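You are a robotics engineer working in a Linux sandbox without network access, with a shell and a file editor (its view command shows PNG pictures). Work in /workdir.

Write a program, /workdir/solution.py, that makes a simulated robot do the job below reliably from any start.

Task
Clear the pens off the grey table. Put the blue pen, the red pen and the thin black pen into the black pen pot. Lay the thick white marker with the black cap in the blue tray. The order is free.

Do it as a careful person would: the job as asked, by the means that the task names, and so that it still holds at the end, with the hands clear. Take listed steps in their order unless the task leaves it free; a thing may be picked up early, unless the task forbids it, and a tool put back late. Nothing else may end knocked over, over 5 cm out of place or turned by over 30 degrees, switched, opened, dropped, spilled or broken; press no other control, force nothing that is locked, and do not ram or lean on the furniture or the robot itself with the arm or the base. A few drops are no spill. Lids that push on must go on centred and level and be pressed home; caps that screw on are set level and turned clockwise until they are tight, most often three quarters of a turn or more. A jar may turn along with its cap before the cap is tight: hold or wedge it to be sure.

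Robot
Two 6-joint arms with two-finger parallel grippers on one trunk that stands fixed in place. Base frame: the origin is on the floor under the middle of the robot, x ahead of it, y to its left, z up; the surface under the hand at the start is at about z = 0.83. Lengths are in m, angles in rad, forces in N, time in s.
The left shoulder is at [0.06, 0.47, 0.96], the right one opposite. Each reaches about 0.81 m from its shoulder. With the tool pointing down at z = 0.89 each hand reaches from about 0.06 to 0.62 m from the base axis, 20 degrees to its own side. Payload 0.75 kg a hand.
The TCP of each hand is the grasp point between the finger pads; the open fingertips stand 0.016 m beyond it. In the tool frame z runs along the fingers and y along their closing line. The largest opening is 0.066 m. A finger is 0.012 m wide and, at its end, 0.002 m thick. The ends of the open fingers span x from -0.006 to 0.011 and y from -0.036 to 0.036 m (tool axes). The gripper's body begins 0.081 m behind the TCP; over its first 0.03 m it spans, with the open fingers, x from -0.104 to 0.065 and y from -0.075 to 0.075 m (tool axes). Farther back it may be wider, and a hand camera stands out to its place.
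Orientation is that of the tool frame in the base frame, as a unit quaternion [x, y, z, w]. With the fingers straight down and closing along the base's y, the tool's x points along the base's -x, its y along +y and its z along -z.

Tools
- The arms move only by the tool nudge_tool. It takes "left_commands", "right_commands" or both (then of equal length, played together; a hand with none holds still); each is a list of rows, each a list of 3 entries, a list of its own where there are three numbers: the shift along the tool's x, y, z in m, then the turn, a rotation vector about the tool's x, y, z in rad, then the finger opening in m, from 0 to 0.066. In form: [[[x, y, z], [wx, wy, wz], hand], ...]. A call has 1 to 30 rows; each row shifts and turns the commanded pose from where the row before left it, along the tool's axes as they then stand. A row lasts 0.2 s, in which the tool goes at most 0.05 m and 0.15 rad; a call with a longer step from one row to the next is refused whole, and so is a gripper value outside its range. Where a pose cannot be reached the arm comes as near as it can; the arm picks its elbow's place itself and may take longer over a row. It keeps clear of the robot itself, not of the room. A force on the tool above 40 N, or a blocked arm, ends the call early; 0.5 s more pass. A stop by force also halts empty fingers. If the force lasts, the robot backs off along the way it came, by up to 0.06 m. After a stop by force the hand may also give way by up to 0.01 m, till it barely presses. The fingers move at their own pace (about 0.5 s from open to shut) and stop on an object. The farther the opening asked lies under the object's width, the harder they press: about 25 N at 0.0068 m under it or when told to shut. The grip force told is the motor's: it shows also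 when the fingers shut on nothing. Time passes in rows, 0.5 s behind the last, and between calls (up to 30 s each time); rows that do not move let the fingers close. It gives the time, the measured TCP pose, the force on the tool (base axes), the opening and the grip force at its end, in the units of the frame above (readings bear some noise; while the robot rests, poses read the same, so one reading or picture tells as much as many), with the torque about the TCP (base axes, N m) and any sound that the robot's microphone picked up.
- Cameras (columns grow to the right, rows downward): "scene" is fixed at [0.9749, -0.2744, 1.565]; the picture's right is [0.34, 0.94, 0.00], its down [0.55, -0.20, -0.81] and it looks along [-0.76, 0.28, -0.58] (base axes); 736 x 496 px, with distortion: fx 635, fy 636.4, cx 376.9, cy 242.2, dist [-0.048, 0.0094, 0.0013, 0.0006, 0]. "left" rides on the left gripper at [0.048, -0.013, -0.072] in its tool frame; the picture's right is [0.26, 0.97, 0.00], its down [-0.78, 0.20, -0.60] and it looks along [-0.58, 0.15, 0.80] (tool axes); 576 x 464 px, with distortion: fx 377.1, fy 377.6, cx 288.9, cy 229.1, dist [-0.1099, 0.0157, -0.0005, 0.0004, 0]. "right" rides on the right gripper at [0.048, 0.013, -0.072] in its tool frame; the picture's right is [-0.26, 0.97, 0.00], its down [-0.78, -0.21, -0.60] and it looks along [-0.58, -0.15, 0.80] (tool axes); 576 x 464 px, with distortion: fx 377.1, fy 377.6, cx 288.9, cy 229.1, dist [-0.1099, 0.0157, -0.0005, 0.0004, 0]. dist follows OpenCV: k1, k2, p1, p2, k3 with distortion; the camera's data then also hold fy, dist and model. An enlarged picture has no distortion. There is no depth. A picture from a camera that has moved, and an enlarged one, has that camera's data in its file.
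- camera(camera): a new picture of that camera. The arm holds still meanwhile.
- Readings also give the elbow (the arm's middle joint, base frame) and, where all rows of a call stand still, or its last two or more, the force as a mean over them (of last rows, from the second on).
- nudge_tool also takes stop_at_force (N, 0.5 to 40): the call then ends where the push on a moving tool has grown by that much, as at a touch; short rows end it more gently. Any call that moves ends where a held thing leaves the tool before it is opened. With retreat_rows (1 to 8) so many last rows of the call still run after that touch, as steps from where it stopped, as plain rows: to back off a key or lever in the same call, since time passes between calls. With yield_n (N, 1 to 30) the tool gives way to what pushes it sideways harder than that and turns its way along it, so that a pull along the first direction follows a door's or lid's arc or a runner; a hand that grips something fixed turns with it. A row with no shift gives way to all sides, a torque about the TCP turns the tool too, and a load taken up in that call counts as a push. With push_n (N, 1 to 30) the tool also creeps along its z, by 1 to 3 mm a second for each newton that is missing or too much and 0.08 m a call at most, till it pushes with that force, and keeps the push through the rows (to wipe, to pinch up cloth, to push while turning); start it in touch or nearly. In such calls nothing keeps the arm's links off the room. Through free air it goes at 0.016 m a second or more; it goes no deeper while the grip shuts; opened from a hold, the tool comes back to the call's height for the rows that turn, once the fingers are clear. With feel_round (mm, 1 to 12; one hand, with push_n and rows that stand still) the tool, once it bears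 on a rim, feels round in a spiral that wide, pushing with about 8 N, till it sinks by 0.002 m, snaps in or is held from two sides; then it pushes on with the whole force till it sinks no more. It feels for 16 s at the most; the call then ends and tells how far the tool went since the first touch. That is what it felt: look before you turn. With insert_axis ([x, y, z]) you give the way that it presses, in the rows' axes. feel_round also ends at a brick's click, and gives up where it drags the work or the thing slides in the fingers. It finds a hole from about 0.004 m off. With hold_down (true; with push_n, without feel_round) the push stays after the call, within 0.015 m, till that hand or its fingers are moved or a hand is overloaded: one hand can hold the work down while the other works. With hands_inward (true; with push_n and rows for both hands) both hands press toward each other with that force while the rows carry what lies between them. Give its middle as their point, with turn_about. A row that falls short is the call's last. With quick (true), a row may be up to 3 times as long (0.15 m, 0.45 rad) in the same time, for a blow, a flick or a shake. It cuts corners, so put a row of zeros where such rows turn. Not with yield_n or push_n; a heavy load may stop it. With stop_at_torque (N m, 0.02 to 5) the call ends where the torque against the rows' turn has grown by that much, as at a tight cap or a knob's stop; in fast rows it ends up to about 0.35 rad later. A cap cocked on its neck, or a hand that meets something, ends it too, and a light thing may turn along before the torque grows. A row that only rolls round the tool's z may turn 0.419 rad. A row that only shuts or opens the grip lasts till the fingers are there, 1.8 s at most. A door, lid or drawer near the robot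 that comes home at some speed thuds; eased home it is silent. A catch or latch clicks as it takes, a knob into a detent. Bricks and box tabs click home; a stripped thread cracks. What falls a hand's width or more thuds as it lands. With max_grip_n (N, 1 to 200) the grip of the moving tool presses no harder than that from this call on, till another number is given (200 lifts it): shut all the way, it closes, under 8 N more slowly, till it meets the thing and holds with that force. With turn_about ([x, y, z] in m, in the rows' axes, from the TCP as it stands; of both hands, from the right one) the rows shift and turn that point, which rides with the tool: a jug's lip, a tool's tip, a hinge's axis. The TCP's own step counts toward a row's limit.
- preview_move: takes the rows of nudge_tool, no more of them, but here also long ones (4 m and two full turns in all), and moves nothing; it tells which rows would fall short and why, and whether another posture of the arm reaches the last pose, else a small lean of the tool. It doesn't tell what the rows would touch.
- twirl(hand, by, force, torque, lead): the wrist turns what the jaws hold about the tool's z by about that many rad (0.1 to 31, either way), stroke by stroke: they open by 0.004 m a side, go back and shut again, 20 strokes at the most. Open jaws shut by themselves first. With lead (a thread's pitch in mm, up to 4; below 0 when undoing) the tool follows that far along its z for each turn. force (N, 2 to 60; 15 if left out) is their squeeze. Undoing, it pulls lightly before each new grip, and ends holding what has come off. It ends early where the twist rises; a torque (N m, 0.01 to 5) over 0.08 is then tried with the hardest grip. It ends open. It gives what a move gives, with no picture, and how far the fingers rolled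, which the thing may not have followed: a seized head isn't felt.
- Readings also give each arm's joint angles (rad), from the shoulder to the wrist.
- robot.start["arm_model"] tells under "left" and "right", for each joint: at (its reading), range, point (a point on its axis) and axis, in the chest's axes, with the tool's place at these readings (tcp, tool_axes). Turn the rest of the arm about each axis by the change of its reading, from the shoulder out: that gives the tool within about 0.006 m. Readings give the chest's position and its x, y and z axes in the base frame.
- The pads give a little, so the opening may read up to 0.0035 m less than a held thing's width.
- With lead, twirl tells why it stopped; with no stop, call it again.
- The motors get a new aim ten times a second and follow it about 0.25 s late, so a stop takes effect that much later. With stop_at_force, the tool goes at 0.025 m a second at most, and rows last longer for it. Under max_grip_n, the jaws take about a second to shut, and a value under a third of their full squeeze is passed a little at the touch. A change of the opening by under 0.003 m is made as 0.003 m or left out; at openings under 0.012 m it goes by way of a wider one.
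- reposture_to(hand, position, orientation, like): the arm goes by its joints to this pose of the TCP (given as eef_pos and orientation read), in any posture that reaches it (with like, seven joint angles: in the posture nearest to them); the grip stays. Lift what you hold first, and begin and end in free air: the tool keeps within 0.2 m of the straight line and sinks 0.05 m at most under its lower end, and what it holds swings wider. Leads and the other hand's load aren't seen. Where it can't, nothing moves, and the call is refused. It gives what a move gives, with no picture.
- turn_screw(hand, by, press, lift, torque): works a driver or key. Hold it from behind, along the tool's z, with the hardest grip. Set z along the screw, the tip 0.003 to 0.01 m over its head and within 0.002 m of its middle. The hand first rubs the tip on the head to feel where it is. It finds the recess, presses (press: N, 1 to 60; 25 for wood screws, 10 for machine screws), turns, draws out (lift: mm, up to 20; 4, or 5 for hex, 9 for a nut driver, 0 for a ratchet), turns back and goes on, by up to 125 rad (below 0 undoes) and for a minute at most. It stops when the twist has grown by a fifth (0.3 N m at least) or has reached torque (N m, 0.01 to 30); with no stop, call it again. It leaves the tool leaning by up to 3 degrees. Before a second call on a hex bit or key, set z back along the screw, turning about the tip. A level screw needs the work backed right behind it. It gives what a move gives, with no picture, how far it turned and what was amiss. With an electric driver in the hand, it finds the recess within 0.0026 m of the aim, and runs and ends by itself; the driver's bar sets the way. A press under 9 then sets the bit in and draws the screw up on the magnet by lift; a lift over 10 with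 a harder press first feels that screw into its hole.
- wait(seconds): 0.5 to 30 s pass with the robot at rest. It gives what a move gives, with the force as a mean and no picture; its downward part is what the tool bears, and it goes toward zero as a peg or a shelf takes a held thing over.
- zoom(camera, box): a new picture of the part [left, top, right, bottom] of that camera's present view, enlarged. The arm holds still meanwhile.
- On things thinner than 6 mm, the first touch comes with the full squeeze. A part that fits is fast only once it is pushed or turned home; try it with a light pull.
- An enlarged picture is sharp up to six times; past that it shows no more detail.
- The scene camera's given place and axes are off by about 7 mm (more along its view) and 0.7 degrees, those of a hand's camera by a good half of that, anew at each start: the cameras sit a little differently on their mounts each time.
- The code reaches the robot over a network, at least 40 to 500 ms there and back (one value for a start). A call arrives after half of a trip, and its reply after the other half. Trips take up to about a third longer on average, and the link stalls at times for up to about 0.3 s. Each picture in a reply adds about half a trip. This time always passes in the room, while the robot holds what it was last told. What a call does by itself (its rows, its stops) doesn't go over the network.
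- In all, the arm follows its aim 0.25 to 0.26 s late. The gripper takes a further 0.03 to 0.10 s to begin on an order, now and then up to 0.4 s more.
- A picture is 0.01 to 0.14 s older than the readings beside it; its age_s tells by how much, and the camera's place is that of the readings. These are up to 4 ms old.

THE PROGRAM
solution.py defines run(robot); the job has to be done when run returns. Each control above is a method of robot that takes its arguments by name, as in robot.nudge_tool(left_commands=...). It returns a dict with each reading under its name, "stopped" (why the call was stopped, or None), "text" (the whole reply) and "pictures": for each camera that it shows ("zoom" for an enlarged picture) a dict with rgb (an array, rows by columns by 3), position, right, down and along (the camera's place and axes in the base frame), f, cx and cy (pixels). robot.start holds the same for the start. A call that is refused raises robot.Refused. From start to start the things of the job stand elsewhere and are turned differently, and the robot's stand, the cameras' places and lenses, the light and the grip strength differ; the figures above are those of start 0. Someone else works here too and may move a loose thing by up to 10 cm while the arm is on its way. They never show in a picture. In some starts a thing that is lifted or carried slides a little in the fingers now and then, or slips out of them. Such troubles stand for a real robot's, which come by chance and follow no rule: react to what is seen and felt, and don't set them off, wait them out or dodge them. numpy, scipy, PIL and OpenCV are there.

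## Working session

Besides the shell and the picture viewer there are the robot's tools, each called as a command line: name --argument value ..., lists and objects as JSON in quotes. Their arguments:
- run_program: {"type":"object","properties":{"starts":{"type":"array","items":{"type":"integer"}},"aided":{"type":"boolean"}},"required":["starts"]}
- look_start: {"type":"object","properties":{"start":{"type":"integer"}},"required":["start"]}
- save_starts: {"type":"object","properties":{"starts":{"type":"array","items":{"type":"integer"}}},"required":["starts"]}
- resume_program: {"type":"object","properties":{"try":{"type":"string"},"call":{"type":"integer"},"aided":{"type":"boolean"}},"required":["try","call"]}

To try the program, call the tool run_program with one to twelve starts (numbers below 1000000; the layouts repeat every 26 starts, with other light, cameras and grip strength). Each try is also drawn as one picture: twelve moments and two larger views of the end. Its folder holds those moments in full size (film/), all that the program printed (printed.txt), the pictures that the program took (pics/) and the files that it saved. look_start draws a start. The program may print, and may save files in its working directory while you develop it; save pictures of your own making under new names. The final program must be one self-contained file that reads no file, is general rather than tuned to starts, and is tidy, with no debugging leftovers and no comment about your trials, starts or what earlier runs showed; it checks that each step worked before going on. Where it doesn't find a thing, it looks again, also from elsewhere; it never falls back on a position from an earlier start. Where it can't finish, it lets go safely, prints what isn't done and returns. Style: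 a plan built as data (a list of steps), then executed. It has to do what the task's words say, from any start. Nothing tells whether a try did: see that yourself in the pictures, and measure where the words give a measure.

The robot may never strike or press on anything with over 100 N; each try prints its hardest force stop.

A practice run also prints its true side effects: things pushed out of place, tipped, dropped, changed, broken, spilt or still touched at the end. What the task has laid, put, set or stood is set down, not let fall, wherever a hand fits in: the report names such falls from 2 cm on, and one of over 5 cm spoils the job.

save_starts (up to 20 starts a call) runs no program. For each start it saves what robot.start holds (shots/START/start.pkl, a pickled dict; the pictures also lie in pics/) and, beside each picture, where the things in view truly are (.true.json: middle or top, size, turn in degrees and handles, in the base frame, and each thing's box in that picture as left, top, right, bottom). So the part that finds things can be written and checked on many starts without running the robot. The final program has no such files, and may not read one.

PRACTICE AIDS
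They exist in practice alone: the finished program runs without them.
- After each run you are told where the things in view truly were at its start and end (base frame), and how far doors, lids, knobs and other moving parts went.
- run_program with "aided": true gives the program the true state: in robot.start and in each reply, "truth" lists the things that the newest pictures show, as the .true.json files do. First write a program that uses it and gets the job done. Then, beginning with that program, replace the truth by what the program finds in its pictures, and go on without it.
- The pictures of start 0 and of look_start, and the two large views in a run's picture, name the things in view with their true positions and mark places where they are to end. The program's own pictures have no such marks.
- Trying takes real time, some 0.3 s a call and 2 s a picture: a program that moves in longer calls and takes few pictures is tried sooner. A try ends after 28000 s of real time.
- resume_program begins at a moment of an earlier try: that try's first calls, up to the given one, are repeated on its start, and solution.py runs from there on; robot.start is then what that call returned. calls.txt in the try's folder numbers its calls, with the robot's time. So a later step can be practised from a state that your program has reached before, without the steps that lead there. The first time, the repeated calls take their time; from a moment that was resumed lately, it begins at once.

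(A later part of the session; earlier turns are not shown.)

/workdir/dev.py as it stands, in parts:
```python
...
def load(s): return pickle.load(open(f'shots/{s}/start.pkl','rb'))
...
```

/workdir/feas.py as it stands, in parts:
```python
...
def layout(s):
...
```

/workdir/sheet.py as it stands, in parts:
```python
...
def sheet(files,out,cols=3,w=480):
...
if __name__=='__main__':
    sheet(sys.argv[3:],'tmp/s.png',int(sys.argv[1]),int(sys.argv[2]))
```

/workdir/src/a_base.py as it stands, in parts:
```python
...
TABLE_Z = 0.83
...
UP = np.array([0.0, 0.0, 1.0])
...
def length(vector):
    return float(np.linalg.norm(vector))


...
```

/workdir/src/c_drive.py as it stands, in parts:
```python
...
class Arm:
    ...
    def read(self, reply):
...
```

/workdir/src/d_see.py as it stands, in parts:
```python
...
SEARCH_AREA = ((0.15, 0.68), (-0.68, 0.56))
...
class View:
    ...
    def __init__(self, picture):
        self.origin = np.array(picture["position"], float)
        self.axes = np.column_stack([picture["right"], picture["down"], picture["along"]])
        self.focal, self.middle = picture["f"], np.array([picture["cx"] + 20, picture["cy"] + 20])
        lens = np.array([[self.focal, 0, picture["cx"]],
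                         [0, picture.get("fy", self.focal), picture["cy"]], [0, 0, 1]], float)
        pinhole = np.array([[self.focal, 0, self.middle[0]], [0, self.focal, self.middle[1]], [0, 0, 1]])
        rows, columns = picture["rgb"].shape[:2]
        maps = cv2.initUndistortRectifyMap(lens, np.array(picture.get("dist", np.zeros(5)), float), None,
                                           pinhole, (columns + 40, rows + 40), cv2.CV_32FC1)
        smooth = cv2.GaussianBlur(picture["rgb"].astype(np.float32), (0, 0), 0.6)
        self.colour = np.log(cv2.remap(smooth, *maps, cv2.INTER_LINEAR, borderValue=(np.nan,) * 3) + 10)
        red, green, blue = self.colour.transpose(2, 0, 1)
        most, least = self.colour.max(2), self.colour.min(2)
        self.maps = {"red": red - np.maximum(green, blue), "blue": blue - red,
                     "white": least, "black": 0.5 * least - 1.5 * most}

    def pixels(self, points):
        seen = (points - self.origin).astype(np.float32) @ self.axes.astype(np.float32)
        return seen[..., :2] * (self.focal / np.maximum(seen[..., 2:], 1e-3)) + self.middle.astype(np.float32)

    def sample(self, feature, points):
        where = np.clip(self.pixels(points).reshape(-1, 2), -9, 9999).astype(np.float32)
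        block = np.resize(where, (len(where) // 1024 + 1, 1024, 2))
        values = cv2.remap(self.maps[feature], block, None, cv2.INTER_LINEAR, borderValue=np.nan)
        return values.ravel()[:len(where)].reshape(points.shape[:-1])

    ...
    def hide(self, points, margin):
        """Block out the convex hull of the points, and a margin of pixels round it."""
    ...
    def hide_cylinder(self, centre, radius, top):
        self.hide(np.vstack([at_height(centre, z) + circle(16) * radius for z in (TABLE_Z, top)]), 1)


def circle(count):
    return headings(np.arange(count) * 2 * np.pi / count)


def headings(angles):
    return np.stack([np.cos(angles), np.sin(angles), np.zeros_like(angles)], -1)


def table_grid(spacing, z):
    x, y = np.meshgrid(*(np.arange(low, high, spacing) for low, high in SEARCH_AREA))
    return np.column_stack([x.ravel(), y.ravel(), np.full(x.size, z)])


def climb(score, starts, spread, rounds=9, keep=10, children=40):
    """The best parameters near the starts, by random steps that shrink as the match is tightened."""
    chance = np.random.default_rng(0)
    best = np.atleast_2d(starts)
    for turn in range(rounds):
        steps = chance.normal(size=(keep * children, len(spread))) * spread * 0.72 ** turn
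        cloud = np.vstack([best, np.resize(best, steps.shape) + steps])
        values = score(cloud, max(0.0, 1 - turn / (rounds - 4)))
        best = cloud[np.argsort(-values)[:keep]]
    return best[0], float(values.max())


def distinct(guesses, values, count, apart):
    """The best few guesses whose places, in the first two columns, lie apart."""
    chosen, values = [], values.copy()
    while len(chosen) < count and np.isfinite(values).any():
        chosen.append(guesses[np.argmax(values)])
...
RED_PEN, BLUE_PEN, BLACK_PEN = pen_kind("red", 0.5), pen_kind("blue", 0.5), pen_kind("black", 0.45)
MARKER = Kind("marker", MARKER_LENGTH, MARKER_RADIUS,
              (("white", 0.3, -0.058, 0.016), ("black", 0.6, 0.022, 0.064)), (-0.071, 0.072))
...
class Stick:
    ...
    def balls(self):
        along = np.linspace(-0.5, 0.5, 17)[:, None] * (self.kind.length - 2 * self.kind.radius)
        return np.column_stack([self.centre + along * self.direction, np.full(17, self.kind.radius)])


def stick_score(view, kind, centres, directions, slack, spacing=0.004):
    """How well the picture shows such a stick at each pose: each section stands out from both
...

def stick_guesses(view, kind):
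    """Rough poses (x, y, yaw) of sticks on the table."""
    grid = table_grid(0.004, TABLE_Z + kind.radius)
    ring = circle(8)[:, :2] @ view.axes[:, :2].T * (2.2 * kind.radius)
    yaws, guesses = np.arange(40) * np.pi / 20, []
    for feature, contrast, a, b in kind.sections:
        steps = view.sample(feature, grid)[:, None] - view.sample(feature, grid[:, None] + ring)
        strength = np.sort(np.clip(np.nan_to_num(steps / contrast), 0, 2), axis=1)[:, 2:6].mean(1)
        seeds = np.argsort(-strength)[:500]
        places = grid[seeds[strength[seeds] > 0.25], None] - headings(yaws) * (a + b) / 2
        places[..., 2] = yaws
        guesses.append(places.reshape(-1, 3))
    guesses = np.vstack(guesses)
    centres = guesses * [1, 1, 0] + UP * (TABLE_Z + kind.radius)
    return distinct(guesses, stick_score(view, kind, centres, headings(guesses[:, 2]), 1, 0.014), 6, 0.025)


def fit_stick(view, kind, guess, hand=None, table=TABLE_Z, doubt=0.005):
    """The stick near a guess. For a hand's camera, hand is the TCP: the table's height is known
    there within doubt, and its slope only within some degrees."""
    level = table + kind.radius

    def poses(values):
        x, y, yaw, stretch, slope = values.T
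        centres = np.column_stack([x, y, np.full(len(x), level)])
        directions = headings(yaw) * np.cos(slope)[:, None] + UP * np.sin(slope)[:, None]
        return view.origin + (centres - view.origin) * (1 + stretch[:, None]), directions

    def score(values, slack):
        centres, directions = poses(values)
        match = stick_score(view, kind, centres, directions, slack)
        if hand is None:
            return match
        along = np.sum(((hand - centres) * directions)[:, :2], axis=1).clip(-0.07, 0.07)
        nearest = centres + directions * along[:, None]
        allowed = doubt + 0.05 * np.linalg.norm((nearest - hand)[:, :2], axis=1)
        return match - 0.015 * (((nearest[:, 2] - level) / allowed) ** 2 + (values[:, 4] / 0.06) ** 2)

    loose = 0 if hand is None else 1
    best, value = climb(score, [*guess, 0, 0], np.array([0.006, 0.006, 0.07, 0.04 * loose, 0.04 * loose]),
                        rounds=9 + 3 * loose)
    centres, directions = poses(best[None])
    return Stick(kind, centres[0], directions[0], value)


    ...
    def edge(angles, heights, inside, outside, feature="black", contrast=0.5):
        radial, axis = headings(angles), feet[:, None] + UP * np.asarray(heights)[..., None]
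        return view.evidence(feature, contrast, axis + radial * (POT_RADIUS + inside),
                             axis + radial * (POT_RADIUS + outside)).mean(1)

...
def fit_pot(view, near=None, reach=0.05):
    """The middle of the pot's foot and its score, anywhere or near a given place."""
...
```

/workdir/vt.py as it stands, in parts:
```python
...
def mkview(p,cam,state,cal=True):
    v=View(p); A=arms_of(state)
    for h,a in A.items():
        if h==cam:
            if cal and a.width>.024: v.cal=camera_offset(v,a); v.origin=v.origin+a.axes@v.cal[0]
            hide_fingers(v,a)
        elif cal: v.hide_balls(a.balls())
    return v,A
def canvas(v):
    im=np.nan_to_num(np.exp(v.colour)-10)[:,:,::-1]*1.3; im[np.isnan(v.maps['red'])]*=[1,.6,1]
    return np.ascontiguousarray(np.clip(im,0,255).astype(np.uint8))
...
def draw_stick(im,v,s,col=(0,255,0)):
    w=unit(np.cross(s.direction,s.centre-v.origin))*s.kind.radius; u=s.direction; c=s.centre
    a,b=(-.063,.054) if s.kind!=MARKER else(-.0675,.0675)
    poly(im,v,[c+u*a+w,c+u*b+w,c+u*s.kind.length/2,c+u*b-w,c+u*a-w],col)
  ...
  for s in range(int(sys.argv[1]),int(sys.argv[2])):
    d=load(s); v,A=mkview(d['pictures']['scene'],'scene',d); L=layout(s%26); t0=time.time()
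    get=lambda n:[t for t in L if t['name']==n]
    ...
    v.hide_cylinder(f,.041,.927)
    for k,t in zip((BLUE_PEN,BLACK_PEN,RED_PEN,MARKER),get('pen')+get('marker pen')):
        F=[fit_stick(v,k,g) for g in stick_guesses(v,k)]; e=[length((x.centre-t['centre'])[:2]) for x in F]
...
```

```bash
cd /workdir && cat feas.py | head -30; cat sheet.py; cat > vf.py <<'EOF'
from vt import *
from sheet import sheet
ims=[]
for s in map(int,sys.argv[2:]):
    d=load(s); v,A=mkview(d['pictures']['scene'],'scene',d); L=layout(s%26)
    get=lambda n:[t for t in L if t['name']==n]
    f,sc=fit_pot(v); v.hide_cylinder(f,.041,.927); im=canvas(v)
    for k,t in zip((BLUE_PEN,BLACK_PEN,RED_PEN,MARKER),get('pen')+get('marker pen')):
        if k.name[:4] not in sys.argv[1]: continue
        for g in stick_guesses(v,k):
            x=fit_stick(v,k,g)
            if x.score>.45:
                draw_stick(im,v,x,(0,255,0) if k!=MARKER else (255,0,255)); cv2.putText(im,'%.2f'%x.score,tuple((v.pixels(x.centre)+[8,0]).astype(int).tolist()),0,.45,(0,255,255),1)
        cv2.circle(im,tuple(v.pixels(np.array(t['centre'])).astype(int).tolist()),14,(0,0,255),1)
    cv2.putText(im,str(s),(25,45),0,.8,(0,255,255),2); ims.append(im)
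sheet(ims,'tmp/s.png',2,776)
EOF
python3 vf.py blac,mark 5 7 9 13 21 26
```

```text
exec(open('src/a_base.py').read()+open('src/b_arm.py').read())
import json,pickle
def layout(s):
    T={}
    for k in (s,s+26):
      try:
        for c in ('scene','left','right'):
          for t in json.load(open(f'shots/{k}/pics/000_{c}.true.json'))['things']:
            if 'yaw' in t: T[(t['name'],tuple(np.round(t.get('centre',t.get('top'))[:2],3)))]=t
      except FileNotFoundError: pass
    return list(T.values())
if __name__=='__main__':
  rng=np.random.default_rng(0); r=np.radians
  bad=0;n=0
  for s in range(26):
    L=layout(s); pot0=np.array([t for t in L if t['name']=='pen pot'][0]['centre']); out=''
    for t in L:
        if t['name']!='pen': continue
        for trial in range(8):
          c=np.array(t['centre']); pot=pot0.copy()
          if trial: 
              if trial%2: c=c+heading(rng.uniform(0,6.3))*.1
              else: pot=pot+heading(rng.uniform(0,6.3))*.1
          if np.hypot(*(c-pot)[:2])<.11 and trial: continue
          best=(np.inf,)
          for h,e,a,b in product(SHOULDER,(0,np.pi),(35,25,15,42),(0,10,-10,20,-20)):
            az=r(t['yaw'])+e; R=spin(heading(az)*r(b))@tool_axes(az,r(a)); p=c-.043*heading(az)-R@[.005,0,.012]
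            k=strain(h,p,R)+.3*strain(h,p-R[:,2]*.1,R)+abs(a-35)/20+abs(b)/10
            if not k<best[0]: continue
            g=min(gap_to_cylinder(hand_balls(p-R[:,2]*d,R,.04),pot,.04,.925) for d in(0,.05,.1))
import sys,glob,cv2,numpy as np,os
def sheet(files,out,cols=3,w=480):
    ims=[]
    for f in files:
        im=cv2.imread(f) if isinstance(f,str) else f
        h=int(w*0.78); s=min(w/im.shape[1],h/im.shape[0]); im=cv2.resize(im,None,fx=s,fy=s,interpolation=cv2.INTER_AREA)
        c=np.zeros((h,w,3),np.uint8); c[:im.shape[0],:im.shape[1]]=im[:h,:w]
        if isinstance(f,str): cv2.putText(c,os.path.basename(f)[:-4],(5,15),0,.5,(0,255,255),1)
        ims.append(c)
    while len(ims)%cols: ims.append(ims[0]*0)
    cv2.imwrite(out,np.vstack([np.hstack(ims[i:i+cols]) for i in range(0,len(ims),cols)]))
if __name__=='__main__':
    sheet(sys.argv[3:],'tmp/s.png',int(sys.argv[1]),int(sys.argv[2]))
```

View /workdir/tmp/s.png

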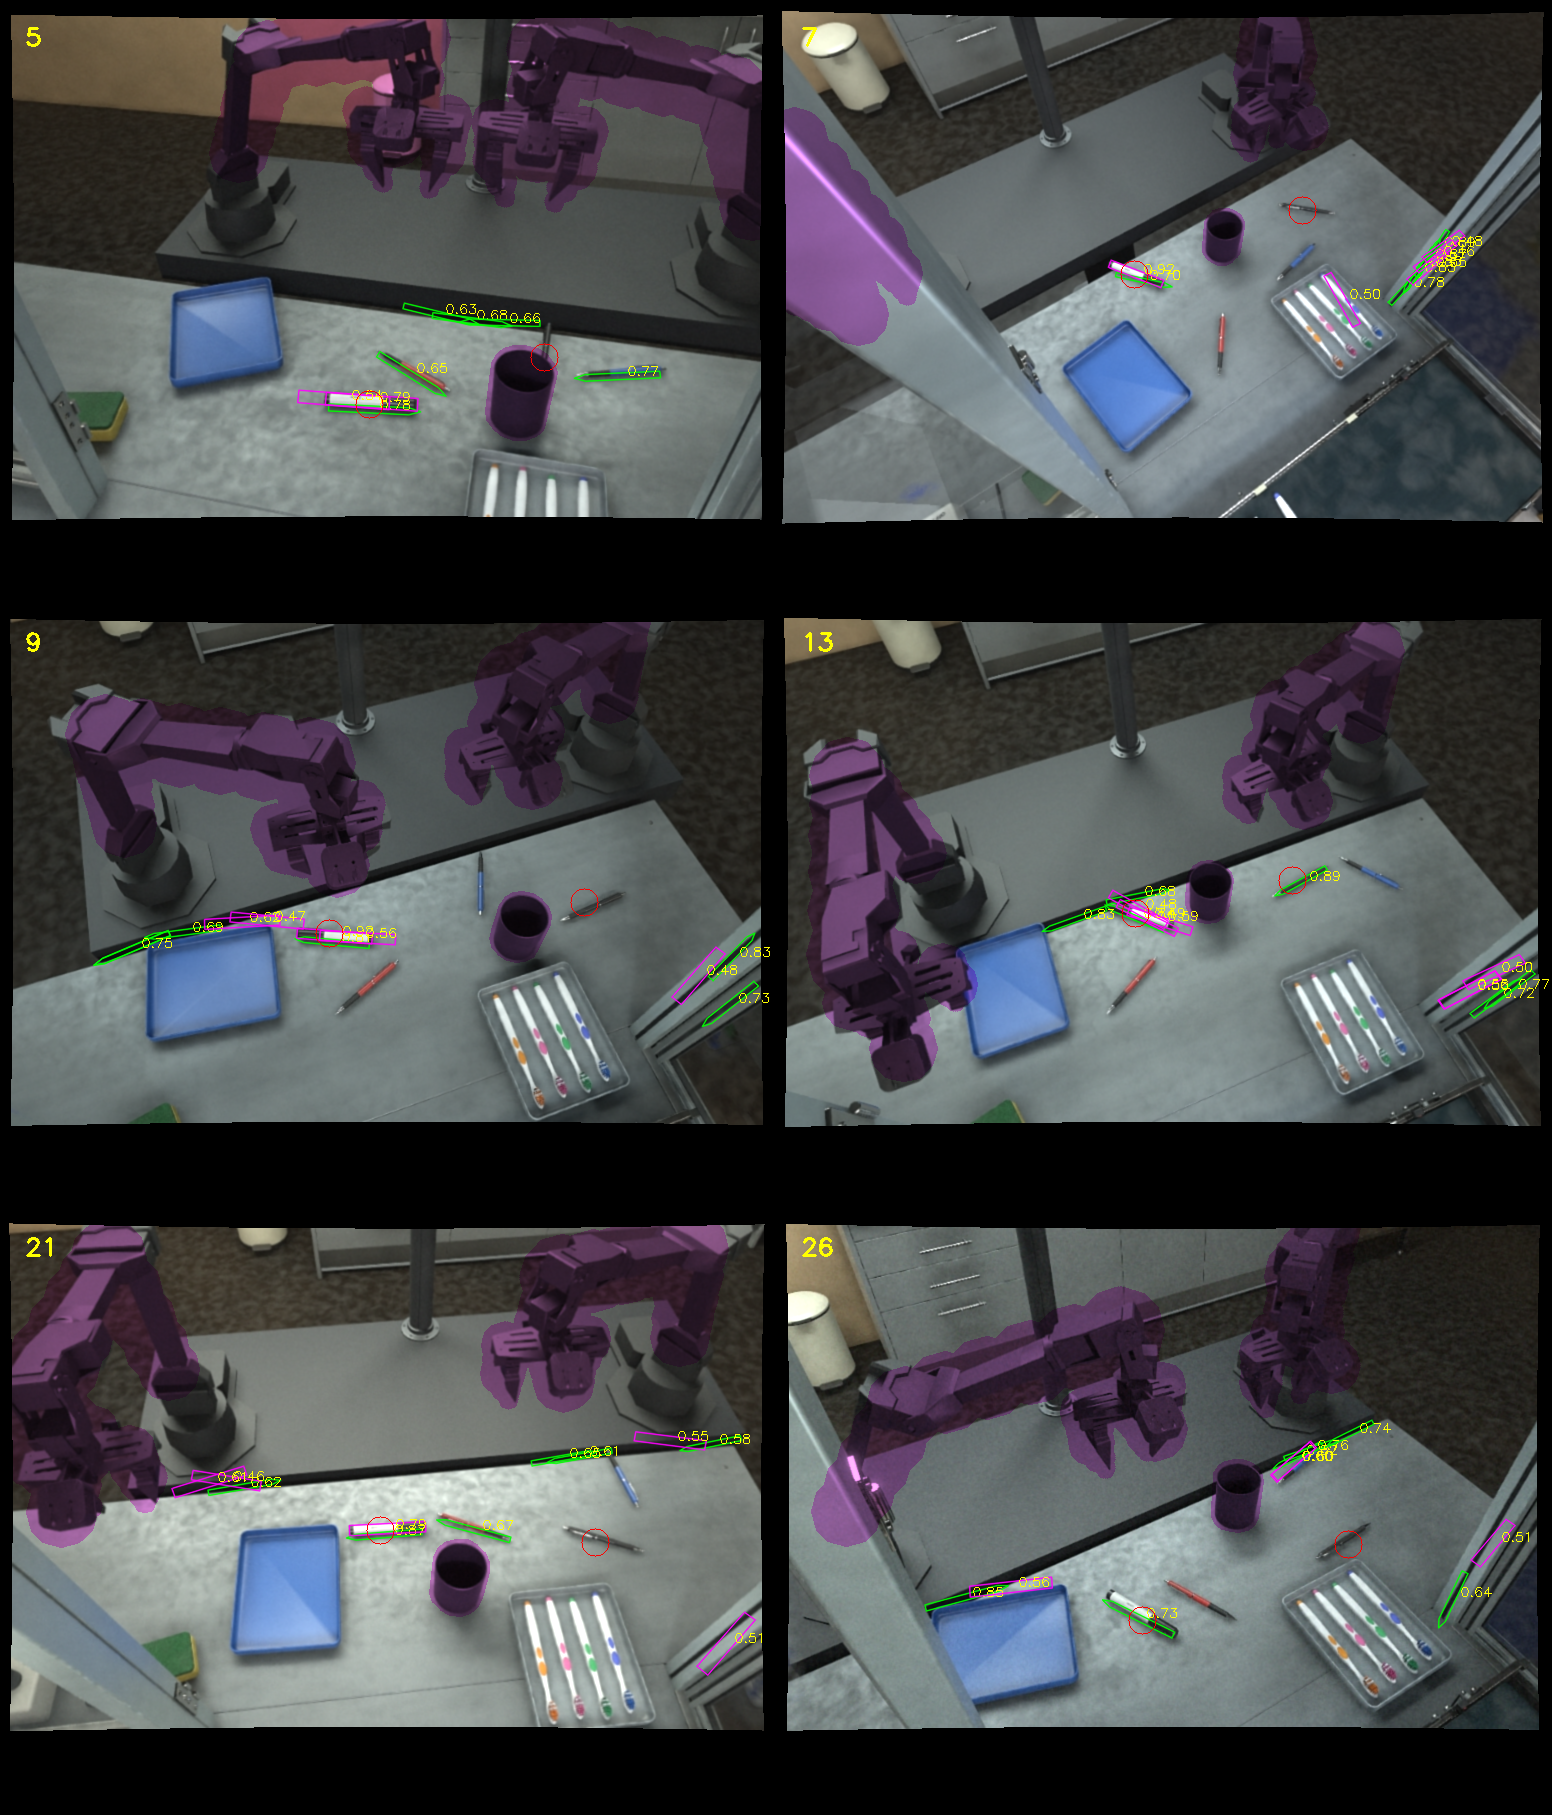

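```bash
cd /workdir && python3 - <<'EOF'
s=open('src/d_see.py').read()
s=s.replace('''def table_grid(spacing, z):
    x, y = np.meshgrid(*(np.arange(low, high, spacing) for low, high in SEARCH_AREA))
    return np.column_stack([x.ravel(), y.ravel(), np.full(x.size, z)])
''','''def table_grid(spacing, z):
    x, y = np.meshgrid(*(np.arange(low, high, spacing) for low, high in SEARCH_AREA))
    return np.column_stack([x.ravel(), y.ravel(), np.full(x.size, z)])


def front_edge(view):
    """The two ends of the table's front edge, where it turns bright, or None if it isn't shown."""
    y = np.linspace(*SEARCH_AREA[1], 60)

    def line(values):
        return np.stack(np.broadcast_arrays(values[:, :1] + values[:, 1:] * y, y, TABLE_Z), -1)

    def score(values, slack):
        reach = np.array([0.004 + 0.002 * slack, 0, 0])
        step = view.sample("white", line(values) + reach) - view.sample("white", line(values) - reach)
        return np.nansum(np.clip(step, -0.5, 0.5), axis=1) / (0.5 * np.isfinite(step).sum(1) + 3)

    guesses = np.array(list(product(np.arange(0.15, 0.4, 0.003), np.linspace(-0.12, 0.12, 17))))
    best, value = climb(score, guesses[np.argmax(score(guesses, 1))], np.array([0.002, 0.01]))
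    return line(best[None])[0, [0, -1]] if value > 0.4 else None
''')
s=s.replace('''    grid = table_grid(0.004, TABLE_Z + kind.radius)
''','''    cells = table_grid(0.012, TABLE_Z + kind.radius)
    grid = cells[:, None] + np.array(list(product(range(4), range(4), [0]))) * 0.003
''')
s=s.replace('''        steps = view.sample(feature, grid)[:, None] - view.sample(feature, grid[:, None] + ring)
        strength = np.sort(np.clip(np.nan_to_num(steps / contrast), 0, 2), axis=1)[:, 2:6].mean(1)
        seeds = np.argsort(-strength)[:500]
        places = grid[seeds[strength[seeds] > 0.25], None] - headings(yaws) * (a + b) / 2
''','''        steps = view.sample(feature, grid)[..., None] - view.sample(feature, grid[..., None, :] + ring)
        strength = np.sort(np.clip(np.nan_to_num(steps / contrast), 0, 2))[..., 2:6].mean(2)
        seeds = [grid[cell, strength[cell].argmax()] for cell in np.argsort(-strength.max(1))[:400]
                 if strength[cell].max() > 0.25]
        places = np.reshape(seeds, (-1, 1, 3)) - headings(yaws) * (a + b) / 2
''')
s=s.replace('''def stick_guesses(''','''def clutter(view, kind, centres, directions):
    """The share of the ground round each pose that is not plain."""
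    across = np.cross(directions, UP)
    half = kind.length / 2
    spots = [(along, side) for along in np.linspace(-half, half, 11) for side in (-0.022, -0.012, 0.012, 0.022)]
    spots = [(along, side + np.sign(side) * kind.radius) for along, side in spots]
    spots += [(end * (half + beyond), side) for end in (1, -1) for beyond in (0.012, 0.025)
              for side in np.linspace(-0.02, 0.02, 9)]
    along, side = np.array(spots).T[..., None]
    shade = view.sample("black", centres[:, None] + along * directions[:, None] + side * across[:, None])
    usual = np.sort(shade, axis=1)[np.arange(len(shade)), np.isfinite(shade).sum(1) // 2 - 1]
    return np.nan_to_num(np.clip(np.abs(shade - usual[:, None]) / 0.15 - 1, 0, 1), nan=0.1).mean(1)


def stick_guesses(''')
s=s.replace('''    return distinct(guesses, stick_score(view, kind, centres, headings(guesses[:, 2]), 1, 0.014), 6, 0.025)''',
'''    directions = headings(guesses[:, 2])
    values = stick_score(view, kind, centres, directions, 1, 0.014) - clutter(view, kind, centres, directions)
    return distinct(guesses, values, 6, 0.025)''')
open('src/d_see.py','w').write(s)
v=open('vt.py').read()
v=v[:v.index("    v.hide_cylinder(f,.041,.927)")]+'''    v.hide_cylinder(f,.041,.927); E=front_edge(v)
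    if E is not None: out+=' edge %.3f %.3f'%tuple(E[:,0]); v.hide(np.vstack([E,E-[.25,0,0]]),2)
    else: out+=' NO EDGE'
    T=dict(zip((BLUE_PEN,BLACK_PEN,RED_PEN,MARKER),get('pen')+get('marker pen')))
    for k in (MARKER,RED_PEN,BLUE_PEN,BLACK_PEN):
        t=T[k]; F=[fit_stick(v,k,g) for g in stick_guesses(v,k)]; e=[length((x.centre-t['centre'])[:2]) for x in F]
        for x in F: x.cl=clutter(v,k,x.centre[None],x.direction[None])[0]; x.tot=x.score-x.cl
        good=max([(x.tot,x.score) for x,q in zip(F,e) if q<.05],default=(0,0)); bad=max([(x.tot,x.score) for x,q in zip(F,e) if q>=.05],default=(0,0))
        out+=f" | {k.name[:4]} {good[0]:.2f}({good[1]:.2f})/{bad[0]:.2f}"+('!' if good[0]<bad[0]+.15 else ' ')
        b=max(F,key=lambda x:x.tot)
        if b.tot>.4: v.hide(np.vstack([b.balls()[[0,-1],:3]+o*(k.radius+.002) for o in np.vstack([circle(8),UP,-UP])]),1)
    print(out,f'{time.time()-t0:.1f}s',flush=True)
'''
open('vt.py','w').write(v)
EOF
(python3 vt.py 0 20 > tmp/a.txt &  python3 vt.py 20 40 > tmp/b.txt; wait); cut -c1-3,31- tmp/a.txt tmp/b.txt
```

```text
 0  -0 edge 0.187 0.186 | mark 0.81(0.87)/0.14  | red  0.83(0.84)/0.33  | blue 0.60(0.65)/0.29  | blac 0.59(0.66)/0.46! 4.2s
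 1  -0 edge 0.206 0.209 | mark 0.25(0.47)/0.29! | red  0.79(0.84)/0.22  | blue 0.58(0.70)/0.31  | blac 0.70(0.77)/0.82! 3.9s
 2   0 edge 0.227 0.195 | mark 0.78(0.88)/0.28  | red  0.87(0.88)/0.29  | blue 0.24(0.29)/0.23! | blac 0.85(0.88)/0.48  3.7s
 3   0 edge 0.220 0.212 | mark 0.74(0.89)/0.24  | red  0.86(0.89)/0.30  | blue 0.85(0.86)/0.33  | blac 0.93(0.93)/0.54  4.6s
 4  -0 edge 0.210 0.215 | mark 0.44(0.49)/0.21  | red  0.73(0.75)/0.34  | blue 0.80(0.80)/0.31  | blac 0.73(0.91)/0.74! 3.5s
 5   1 edge 0.250 0.228 | mark 0.67(0.79)/0.19  | red  0.85(0.87)/0.29  | blue 0.85(0.87)/0.30  | blac 0.00(0.00)/0.47! 3.4s
 6  -0 edge 0.307 0.314 | mark 0.79(0.84)/0.36  | red  0.92(0.94)/0.27  | blue 0.70(0.84)/0.27  | blac 0.89(0.90)/0.53  3.2s
 7  -1 edge 0.253 0.252 | mark 0.58(0.65)/0.23  | red  0.87(0.87)/0.27  | blue 0.73(0.78)/0.34  | blac 0.62(0.62)/0.61! 3.1s
 8   1 edge 0.257 0.238 | mark 0.67(0.75)/0.37  | red  0.87(0.87)/0.24  | blue 0.76(0.84)/0.21  | blac 0.81(0.81)/0.56  3.2s
 9  -1 edge 0.195 0.211 | mark 0.85(0.92)/0.20  | red  0.87(0.87)/0.29  | blue 0.76(0.79)/0.27  | blac 0.78(0.78)/0.65! 4.2s
10  -1 edge 0.212 0.231 | mark 0.64(0.77)/0.27  | red  0.70(0.75)/0.26  | blue 0.70(0.73)/0.26  | blac 0.42(0.59)/0.41! 4.3s
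11  -1 edge 0.268 0.281 | mark 0.48(0.57)/0.28  | red  0.80(0.85)/0.31  | blue 0.56(0.63)/0.23  | blac 0.82(0.83)/0.56  4.1s
12   0 edge 0.267 0.252 | mark 0.90(0.92)/0.17  | red  0.63(0.71)/0.27  | blue 0.66(0.78)/0.27  | blac 0.63(0.65)/0.57! 3.7s
13  -0 edge 0.205 0.199 | mark 0.59(0.63)/0.35  | red  0.88(0.88)/0.28  | blue 0.86(0.90)/0.35  | blac 0.88(0.89)/0.67  3.3s
14   1 edge 0.260 0.252 | mark 0.80(0.89)/0.21  | red  0.81(0.84)/0.25  | blue 0.81(0.82)/0.25  | blac 0.60(0.75)/0.72! 3.3s
15  -0 edge 0.185 0.214 | mark 0.78(0.86)/0.24  | red  0.85(0.90)/0.33  | blue 0.67(0.70)/0.24  | blac 0.77(0.82)/0.45  3.2s
16   0 edge 0.260 0.252 | mark 0.64(0.76)/0.29  | red  0.87(0.87)/0.44  | blue 0.70(0.75)/0.55! | blac 0.71(0.94)/0.60! 3.2s
17   1 edge 0.183 0.182 | mark 0.58(0.72)/0.34  | red  0.88(0.89)/0.27  | blue 0.80(0.81)/0.27  | blac 0.74(0.74)/0.41  3.6s
18  -1 edge 0.348 0.364 | mark 0.18(0.48)/0.21! | red  0.79(0.88)/0.25  | blue 0.87(0.87)/0.41  | blac 0.88(0.88)/0.66  3.4s
19   0 edge 0.254 0.247 | mark 0.76(0.82)/0.26  | red  0.88(0.90)/0.29  | blue 0.64(0.69)/0.29  | blac 0.86(0.88)/0.51  4.4s
20   1 edge 0.244 0.222 | mark 0.59(0.61)/0.23  | red  0.91(0.92)/0.30  | blue 0.66(0.75)/0.35  | blac 0.82(0.85)/0.48  5.1s
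21   0 edge 0.204 0.193 | mark 0.66(0.78)/0.28  | red  0.75(0.80)/0.27  | blue 0.52(0.56)/0.30  | blac 0.44(0.60)/0.40! 4.5s
22   1 edge 0.205 0.189 | mark 0.87(0.88)/0.33  | red  0.54(0.58)/0.24  | blue 0.82(0.84)/0.24  | blac 0.84(0.92)/0.62  4.4s
23   0 edge 0.190 0.195 | mark 0.59(0.67)/0.36  | red  0.83(0.88)/0.37  | blue 0.82(0.90)/0.30  | blac 0.70(0.81)/0.47  3.7s
24  -0 edge 0.253 0.262 | mark 0.53(0.65)/0.21  | red  0.90(0.90)/0.31  | blue 0.83(0.85)/0.29  | blac 0.61(0.66)/0.77! 3.5s
25  -0 edge 0.237 0.242 | mark 0.41(0.57)/0.25  | red  0.79(0.83)/0.31  | blue 0.64(0.67)/0.48  | blac 0.74(0.78)/0.55  3.3s
26  -0 edge 0.193 0.187 | mark 0.82(0.88)/0.21  | red  0.85(0.87)/0.30  | blue 0.62(0.68)/0.27  | blac 0.73(0.76)/0.42  3.7s
27  -0 edge 0.188 0.186 | mark 0.00(0.00)/0.19! | red  0.82(0.85)/0.23  | blue 0.56(0.73)/0.32  | blac 0.62(0.67)/0.79! 4.4s
28  -1 edge 0.206 0.215 | mark 0.79(0.87)/0.27  | red  0.85(0.85)/0.26  | blue 0.47(0.50)/0.21  | blac 0.85(0.87)/0.47  4.4s
29  -0 edge 0.207 0.214 | mark 0.75(0.90)/0.24  | red  0.86(0.86)/0.29  | blue 0.84(0.85)/0.32  | blac 0.94(0.94)/0.70  3.4s
30   1 edge 0.206 0.217 | mark 0.37(0.50)/0.15  | red  0.63(0.80)/0.23  | blue 0.76(0.79)/0.20  | blac 0.68(0.78)/0.81! 3.3s
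31   0 edge 0.265 0.265 | mark 0.64(0.73)/0.21  | red  0.90(0.91)/0.33  | blue 0.86(0.87)/0.30  | blac 0.50(0.57)/0.43! 3.4s
32  -2 edge 0.285 0.294 | mark 0.56(0.69)/0.22  | red  0.86(0.87)/0.33  | blue 0.88(0.88)/0.21  | blac 0.79(0.79)/0.54  3.4s
33  -2 edge 0.238 0.275 | mark 0.49(0.60)/0.24  | red  0.88(0.88)/0.28  | blue 0.85(0.86)/0.34  | blac 0.74(0.76)/0.60! 3.4s
34  -1 edge 0.250 0.264 | mark 0.58(0.65)/0.23  | red  0.92(0.92)/0.44  | blue 0.79(0.86)/0.36  | blac 0.80(0.80)/0.69! 3.2s
35   1 edge 0.208 0.196 | mark 0.87(0.93)/0.33  | red  0.89(0.89)/0.36  | blue 0.74(0.77)/0.31  | blac 0.80(0.82)/0.80! 3.4s
36  -1 edge 0.226 0.248 | mark 0.80(0.94)/0.27  | red  0.84(0.85)/0.42  | blue 0.67(0.70)/0.30  | blac 0.90(0.90)/0.80! 3.2s
37  -1 edge 0.243 0.251 | mark 0.59(0.63)/0.28  | red  0.85(0.88)/0.28  | blue 0.64(0.68)/0.22  | blac 0.87(0.87)/0.75! 3.3s
38   1 edge 0.264 0.232 | mark 0.75(0.78)/0.23  | red  0.62(0.67)/0.25  | blue 0.63(0.71)/0.25  | blac 0.75(0.78)/0.41  3.2s
39  -1 edge 0.197 0.206 | mark 0.46(0.53)/0.27  | red  0.89(0.89)/0.26  | blue 0.87(0.89)/0.27  | blac 0.91(0.93)/0.52  4.3s
```

```bash
cd /workdir && cat > vf.py <<'EOF'
from vt import *
from sheet import sheet
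ims=[]
for s in map(int,sys.argv[2:]):
    d=load(s); v,A=mkview(d['pictures']['scene'],'scene',d); L=layout(s%26)
    get=lambda n:[t for t in L if t['name']==n]
    f,sc=fit_pot(v); v.hide_cylinder(f,.041,.927); E=front_edge(v); v.hide(np.vstack([E,E-[.25,0,0]]),2); im=canvas(v)
    T=dict(zip((BLUE_PEN,BLACK_PEN,RED_PEN,MARKER),get('pen')+get('marker pen')))
    for k in (MARKER,RED_PEN,BLUE_PEN,BLACK_PEN):
        F=[fit_stick(v,k,g) for g in stick_guesses(v,k)]
        for x in F: x.cl=clutter(v,k,x.centre[None],x.direction[None])[0]; x.tot=x.score-x.cl
        b=max(F,key=lambda x:x.tot)
        if b.tot>.4: v.hide(np.vstack([b.balls()[[0,-1],:3]+o*(k.radius+.002) for o in np.vstack([circle(8),UP,-UP])]),1)
        if k.name[:4] not in sys.argv[1]: continue
        for x in F:
            if x.tot>.5 or x is b:
                draw_stick(im,v,x,(0,255,0) if k!=MARKER else (255,0,255)); cv2.putText(im,'%.2f'%x.tot,tuple((v.pixels(x.centre)+[8,-10]).astype(int).tolist()),0,.45,(0,255,255),1)
    cv2.putText(im,str(s),(25,145),0,.8,(0,255,255),2); ims.append(im[110:-20])
cv2.imwrite('tmp/s.png',np.vstack([np.hstack(ims[i:i+2]) for i in range(0,len(ims),2)]))
EOF
python3 vf.py blac,mark 1 4 18 24 35 36
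```

```text
(no output)
```

View /workdir/tmp/s.png

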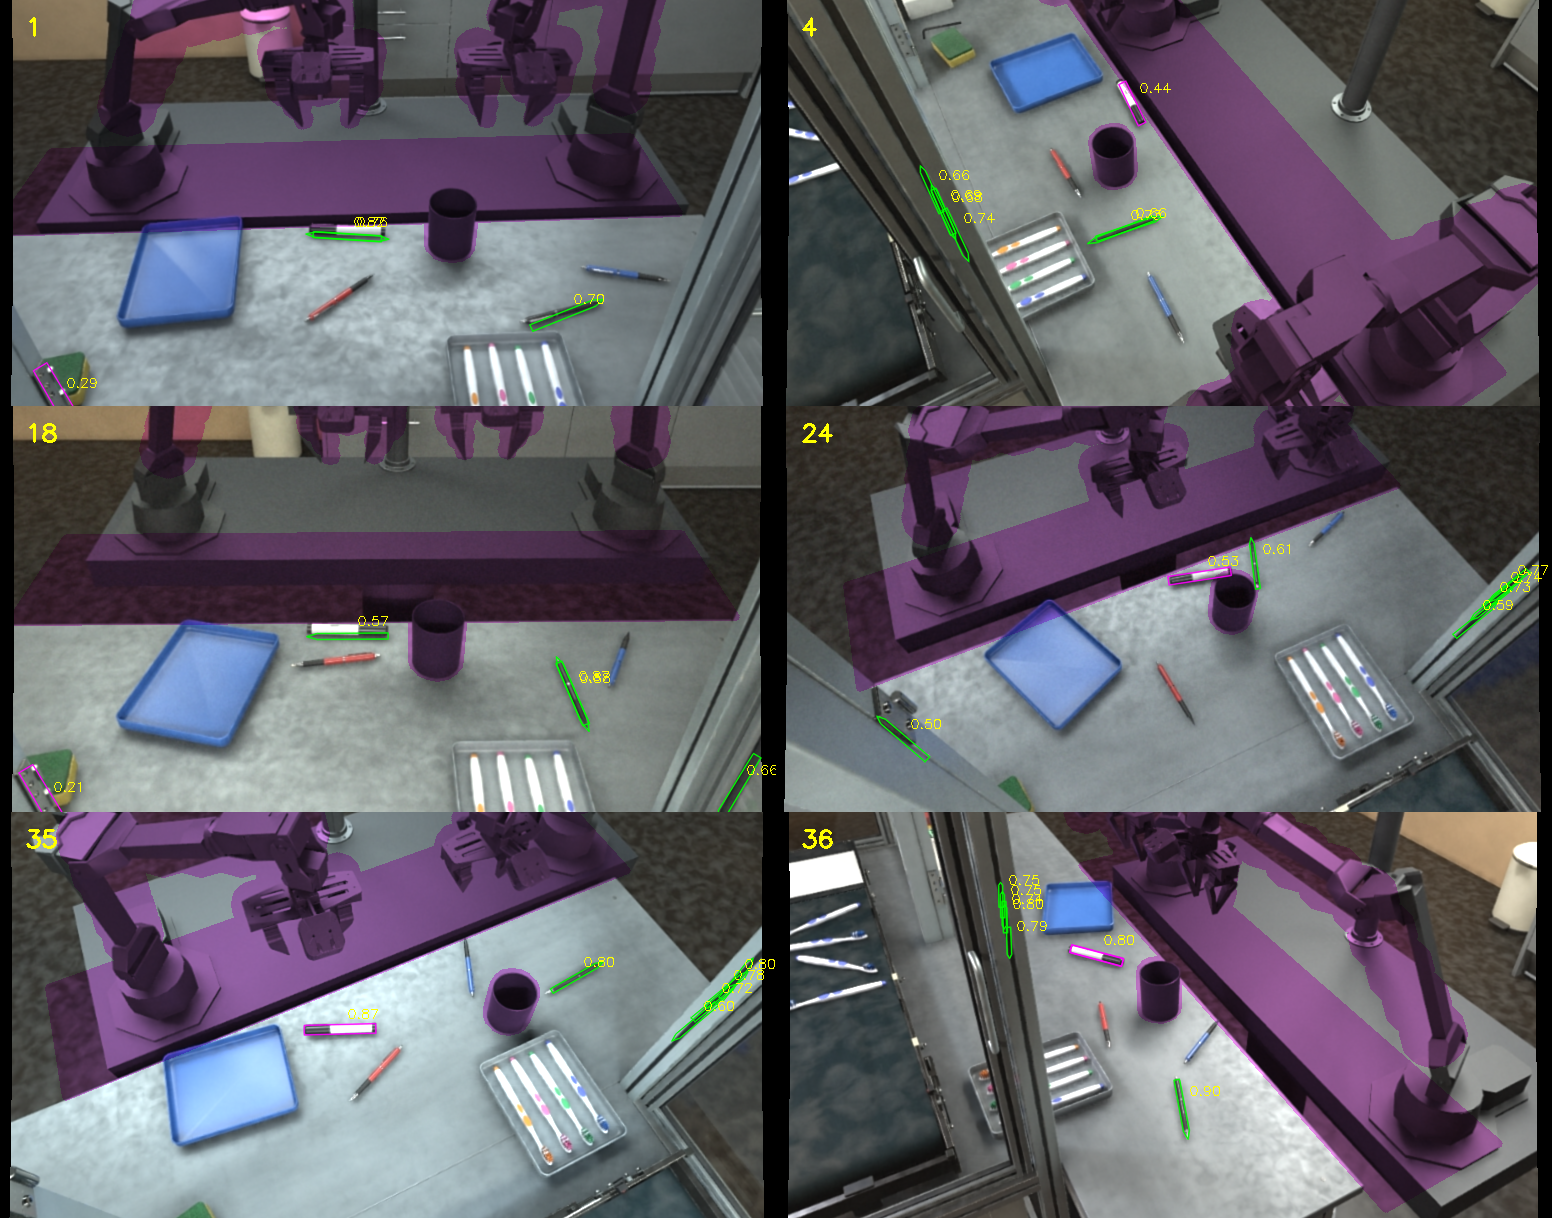

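```bash
cd /workdir && python3 - <<'EOF'
s=open('src/d_see.py').read()
a=s.index('def clutter('); b=s.index('def stick_guesses(')
s=s[:a]+'''def doubt(view, kind, centres, directions):
    """What speaks against a stick at each pose: ground round it that isn't plain and, for a black
    one, a bearing straight from the camera, which the dark grooves of upright posts have too."""
    half = kind.length / 2
    spots = [(along, side * (kind.radius + gap)) for along in np.linspace(-half, half, 7)
             for side in (1, -1) for gap in (0.011, 0.015, 0.02, 0.026)]
    spots += [(end * (half + gap), side) for end in (1, -1) for gap in (0.012, 0.025)
              for side in np.linspace(-0.016, 0.016, 9)]
    along, side = np.array(spots).T[..., None]
    points = centres[:, None] + along * directions[:, None] + side * np.cross(directions, UP)[:, None]
    shade = np.where(view.inset(points) > 0.005, view.sample("black", points), np.nan)
    usual = np.sort(shade, axis=1)[np.arange(len(shade)), np.isfinite(shade).sum(1) // 2 - 1]
    clutter = np.nan_to_num(np.clip(np.abs(shade - usual[:, None]) / 0.15 - 1, 0, 1), nan=0.1).mean(1)
    if kind != BLACK_PEN:
        return 0.7 * clutter
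    sight = (centres - view.origin)[:, :2]
    skew = (sight[:, 0] * directions[:, 1] - sight[:, 1] * directions[:, 0]) / np.linalg.norm(sight, axis=1)
    return 1.2 * clutter + 0.3 * np.exp(-(skew / 0.14) ** 4)


'''+s[b:]
s=s.replace("- clutter(view, kind, centres, directions)","- doubt(view, kind, centres, directions)")
s=s.replace('''                     "white": least, "black": 0.5 * least - 1.5 * most}
''','''                     "white": least, "black": 0.5 * least - 1.5 * most}
        self.edge = None  # The two ends of the table's front edge, once it is found.

    def inset(self, points):
        """How far the points lie behind the table's front edge."""
        edge_x = 0.0 if self.edge is None else np.interp(points[..., 1], self.edge[:, 1], self.edge[:, 0])
        return points[..., 0] - edge_x
''')
s=s.replace("def fit_stick(view, kind, guess, hand=None, table=TABLE_Z, doubt=0.005):","def fit_stick(view, kind, guess, hand=None, table=TABLE_Z, play=0.005):").replace("within doubt","within play").replace("allowed = doubt +","allowed = play +")
open('src/d_see.py','w').write(s)
v=open('vt.py').read()
v=v.replace("    if E is not None: out+=' edge %.3f %.3f'%tuple(E[:,0]); v.hide(np.vstack([E,E-[.25,0,0]]),2)\n    else: out+=' NO EDGE'\n","    v.edge=E\n").replace("        t=T[k];","        if k==BLACK_PEN: v.hide(np.vstack([E,E-[.25,0,0]]),2)\n        t=T[k];").replace('clutter(','doubt(')
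open('vt.py','w').write(v)
v=open('vf.py').read()
v=v.replace("v.hide(np.vstack([E,E-[.25,0,0]]),2); im","v.edge=E; im").replace("        F=[fit","        if k==BLACK_PEN: v.hide(np.vstack([E,E-[.25,0,0]]),2)\n        F=[fit").replace('clutter(','doubt(')
open('vf.py','w').write(v)
EOF
(python3 vt.py 0 20 > tmp/a.txt &  python3 vt.py 20 40 > tmp/b.txt; wait); cut -c1-3,35- tmp/a.txt tmp/b.txt
```

```text
 0 | mark 0.81(0.87)/0.44  | red  0.84(0.84)/0.40  | blue 0.80(0.89)/0.51  | blac 0.59(0.62)/0.36  4.0s
 1 | mark 0.58(0.78)/0.48! | red  0.82(0.84)/0.24  | blue 0.62(0.70)/0.42  | blac 0.70(0.77)/0.39  4.4s
 2 | mark 0.87(0.93)/0.44  | red  0.87(0.88)/0.29  | blue 0.25(0.29)/0.24! | blac 0.84(0.88)/0.41  4.9s
 3 | mark 0.79(0.89)/0.55  | red  0.86(0.89)/0.31  | blue 0.85(0.86)/0.33  | blac 0.93(0.93)/0.29  4.9s
 4 | mark 0.83(0.87)/0.56  | red  0.73(0.75)/0.38  | blue 0.80(0.80)/0.35  | blac 0.67(0.91)/0.39  4.4s
 5 | mark 0.71(0.79)/0.29  | red  0.86(0.87)/0.32  | blue 0.85(0.87)/0.35  | blac 0.00(0.00)/0.41! 3.5s
 6 | mark 0.89(0.94)/0.35  | red  0.93(0.94)/0.28  | blue 0.75(0.84)/0.28  | blac 0.88(0.90)/0.57  3.7s
 7 | mark 0.86(0.92)/0.35  | red  0.87(0.87)/0.27  | blue 0.74(0.78)/0.37  | blac 0.62(0.62)/0.32  3.9s
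 8 | mark 0.89(0.93)/0.45  | red  0.87(0.87)/0.31  | blue 0.79(0.84)/0.31  | blac 0.81(0.81)/0.38  4.1s
 9 | mark 0.88(0.92)/0.56  | red  0.87(0.87)/0.37  | blue 0.85(0.87)/0.36  | blac 0.77(0.78)/0.41  3.5s
10 | mark 0.69(0.77)/0.49  | red  0.72(0.75)/0.30  | blue 0.82(0.84)/0.35  | blac 0.41(0.59)/0.39! 4.6s
11 | mark 0.50(0.56)/0.37! | red  0.83(0.85)/0.36  | blue 0.56(0.65)/0.30  | blac 0.82(0.83)/0.38  4.5s
12 | mark 0.92(0.92)/0.29  | red  0.83(0.89)/0.28  | blue 0.70(0.78)/0.32  | blac 0.63(0.65)/0.51! 4.2s
13 | mark 0.49(0.59)/0.41! | red  0.88(0.88)/0.32  | blue 0.87(0.90)/0.44  | blac 0.88(0.89)/0.38  3.8s
14 | mark 0.84(0.89)/0.27  | red  0.82(0.84)/0.28  | blue 0.81(0.82)/0.33  | blac 0.59(0.72)/0.39  5.0s
15 | mark 0.81(0.86)/0.43  | red  0.88(0.90)/0.65  | blue 0.83(0.85)/0.28  | blac 0.77(0.82)/0.19  3.8s
16 | mark 0.68(0.76)/0.37  | red  0.87(0.87)/0.28  | blue 0.82(0.85)/0.56  | blac 0.72(0.94)/0.48  4.3s
17 | mark 0.63(0.72)/0.40  | red  0.88(0.89)/0.34  | blue 0.81(0.81)/0.34  | blac 0.74(0.74)/0.37  4.6s
18 | mark 0.56(0.75)/0.51! | red  0.82(0.88)/0.25  | blue 0.85(0.87)/0.42  | blac 0.88(0.88)/0.25  4.6s
19 | mark 0.79(0.82)/0.31  | red  0.89(0.90)/0.32  | blue 0.66(0.69)/0.31  | blac 0.86(0.88)/0.34  3.9s
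20 | mark 0.61(0.68)/0.59! | red  0.91(0.92)/0.33  | blue 0.70(0.75)/0.36  | blac 0.80(0.85)/0.22  4.3s
21 | mark 0.72(0.78)/0.55  | red  0.77(0.80)/0.36  | blue 0.64(0.67)/0.35  | blac 0.43(0.60)/0.34! 3.8s
22 | mark 0.87(0.88)/0.41  | red  0.55(0.58)/0.36  | blue 0.83(0.84)/0.27  | blac 0.83(0.93)/0.52  4.4s
23 | mark 0.00(0.00)/0.45! | red  0.85(0.88)/0.30  | blue 0.85(0.90)/0.31  | blac 0.71(0.81)/0.54  4.5s
24 | mark 0.62(0.71)/0.44  | red  0.90(0.90)/0.33  | blue 0.84(0.86)/0.45  | blac 0.59(0.65)/0.40  4.7s
25 | mark 0.49(0.63)/0.52! | red  0.81(0.83)/0.31  | blue 0.83(0.85)/0.50  | blac 0.74(0.78)/0.67! 4.9s
26 | mark 0.83(0.88)/0.50  | red  0.87(0.87)/0.33  | blue 0.81(0.88)/0.42  | blac 0.71(0.74)/0.33  4.2s
27 | mark 0.60(0.74)/0.46! | red  0.83(0.85)/0.37  | blue 0.62(0.73)/0.47  | blac 0.64(0.67)/0.41  4.6s
28 | mark 0.87(0.91)/0.40  | red  0.85(0.85)/0.26  | blue 0.48(0.50)/0.26  | blac 0.84(0.87)/0.41  4.5s
29 | mark 0.80(0.90)/0.56  | red  0.86(0.86)/0.28  | blue 0.84(0.85)/0.31  | blac 0.94(0.94)/0.51  4.0s
30 | mark 0.75(0.84)/0.52  | red  0.67(0.80)/0.29  | blue 0.78(0.79)/0.30  | blac 0.68(0.78)/0.43  4.4s
31 | mark 0.68(0.73)/0.43  | red  0.90(0.91)/0.34  | blue 0.86(0.87)/0.35  | blac 0.49(0.57)/0.40! 3.6s
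32 | mark 0.70(0.78)/0.46  | red  0.86(0.87)/0.35  | blue 0.88(0.88)/0.23  | blac 0.49(0.79)/0.37! 3.6s
33 | mark 0.81(0.90)/0.31  | red  0.88(0.88)/0.29  | blue 0.85(0.86)/0.34  | blac 0.74(0.76)/0.51  3.6s
34 | mark 0.83(0.89)/0.41  | red  0.92(0.92)/0.44  | blue 0.80(0.86)/0.38  | blac 0.80(0.80)/0.37  3.8s
35 | mark 0.90(0.93)/0.58  | red  0.89(0.89)/0.38  | blue 0.85(0.87)/0.34  | blac 0.80(0.82)/0.41  4.8s
36 | mark 0.83(0.94)/0.38  | red  0.84(0.85)/0.42  | blue 0.78(0.80)/0.33  | blac 0.83(0.90)/0.47  3.6s
37 | mark 0.52(0.62)/0.47! | red  0.85(0.88)/0.39  | blue 0.76(0.79)/0.39  | blac 0.87(0.87)/0.41  3.5s
38 | mark 0.71(0.74)/0.40  | red  0.84(0.86)/0.31  | blue 0.66(0.71)/0.39  | blac 0.76(0.78)/0.36  4.2s
39 | mark 0.45(0.55)/0.36! | red  0.89(0.89)/0.29  | blue 0.87(0.89)/0.39  | blac 0.90(0.93)/0.33  4.0s
```

```bash
cd /workdir && cat > vz.py <<'EOF'
from vt import *
ims=[]; k={'m':MARKER,'k':BLACK_PEN,'b':BLUE_PEN,'r':RED_PEN}[sys.argv[1]]
for s in map(int,sys.argv[2:]):
    d=load(s); v,A=mkview(d['pictures']['scene'],'scene',d); L=layout(s%26)
    get=lambda n:[t for t in L if t['name']==n]
    f,sc=fit_pot(v); v.hide_cylinder(f,.041,.927); v.edge=front_edge(v); im=canvas(v)
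    t=dict(zip((BLUE_PEN,BLACK_PEN,RED_PEN,MARKER),get('pen')+get('marker pen')))[k]
    F=[fit_stick(v,k,g) for g in stick_guesses(v,k)]
    for x in F: x.tot=x.score-doubt(v,k,x.centre[None],x.direction[None])[0]
    e=[length((x.centre-t['centre'])[:2]) for x in F]
    for c,G in((np.array(t['centre']),[x for x,q in zip(F,e) if q<.05]),(None,[x for x,q in zip(F,e) if q>=.05])):
        b=max(G,key=lambda x:x.tot,default=None); c=b.centre if c is None and b else c
        if c is None: ims.append(ims[-1]*0); continue
        u=v.pixels(c); M=np.array([[3,0,180-3*u[0]],[0,3,140-3*u[1]]],float); I=cv2.warpAffine(im,M,(360,280),flags=cv2.INTER_CUBIC)
        if b:
            class W: pixels=staticmethod(lambda P:(v.pixels(P)-u)*3+[180,140]); origin=v.origin
            draw_stick(I,W,b)
        cv2.putText(I,'%d %.2f'%(s,b.tot if b else 0),(5,20),0,.7,(0,255,255),2); ims.append(I)
cv2.imwrite('tmp/s.png',np.vstack([np.hstack(ims[i:i+4]) for i in range(0,len(ims),4)]))
EOF
python3 vz.py m 23 13 25 20 39 11 29 35
```

```text
(no output)
```

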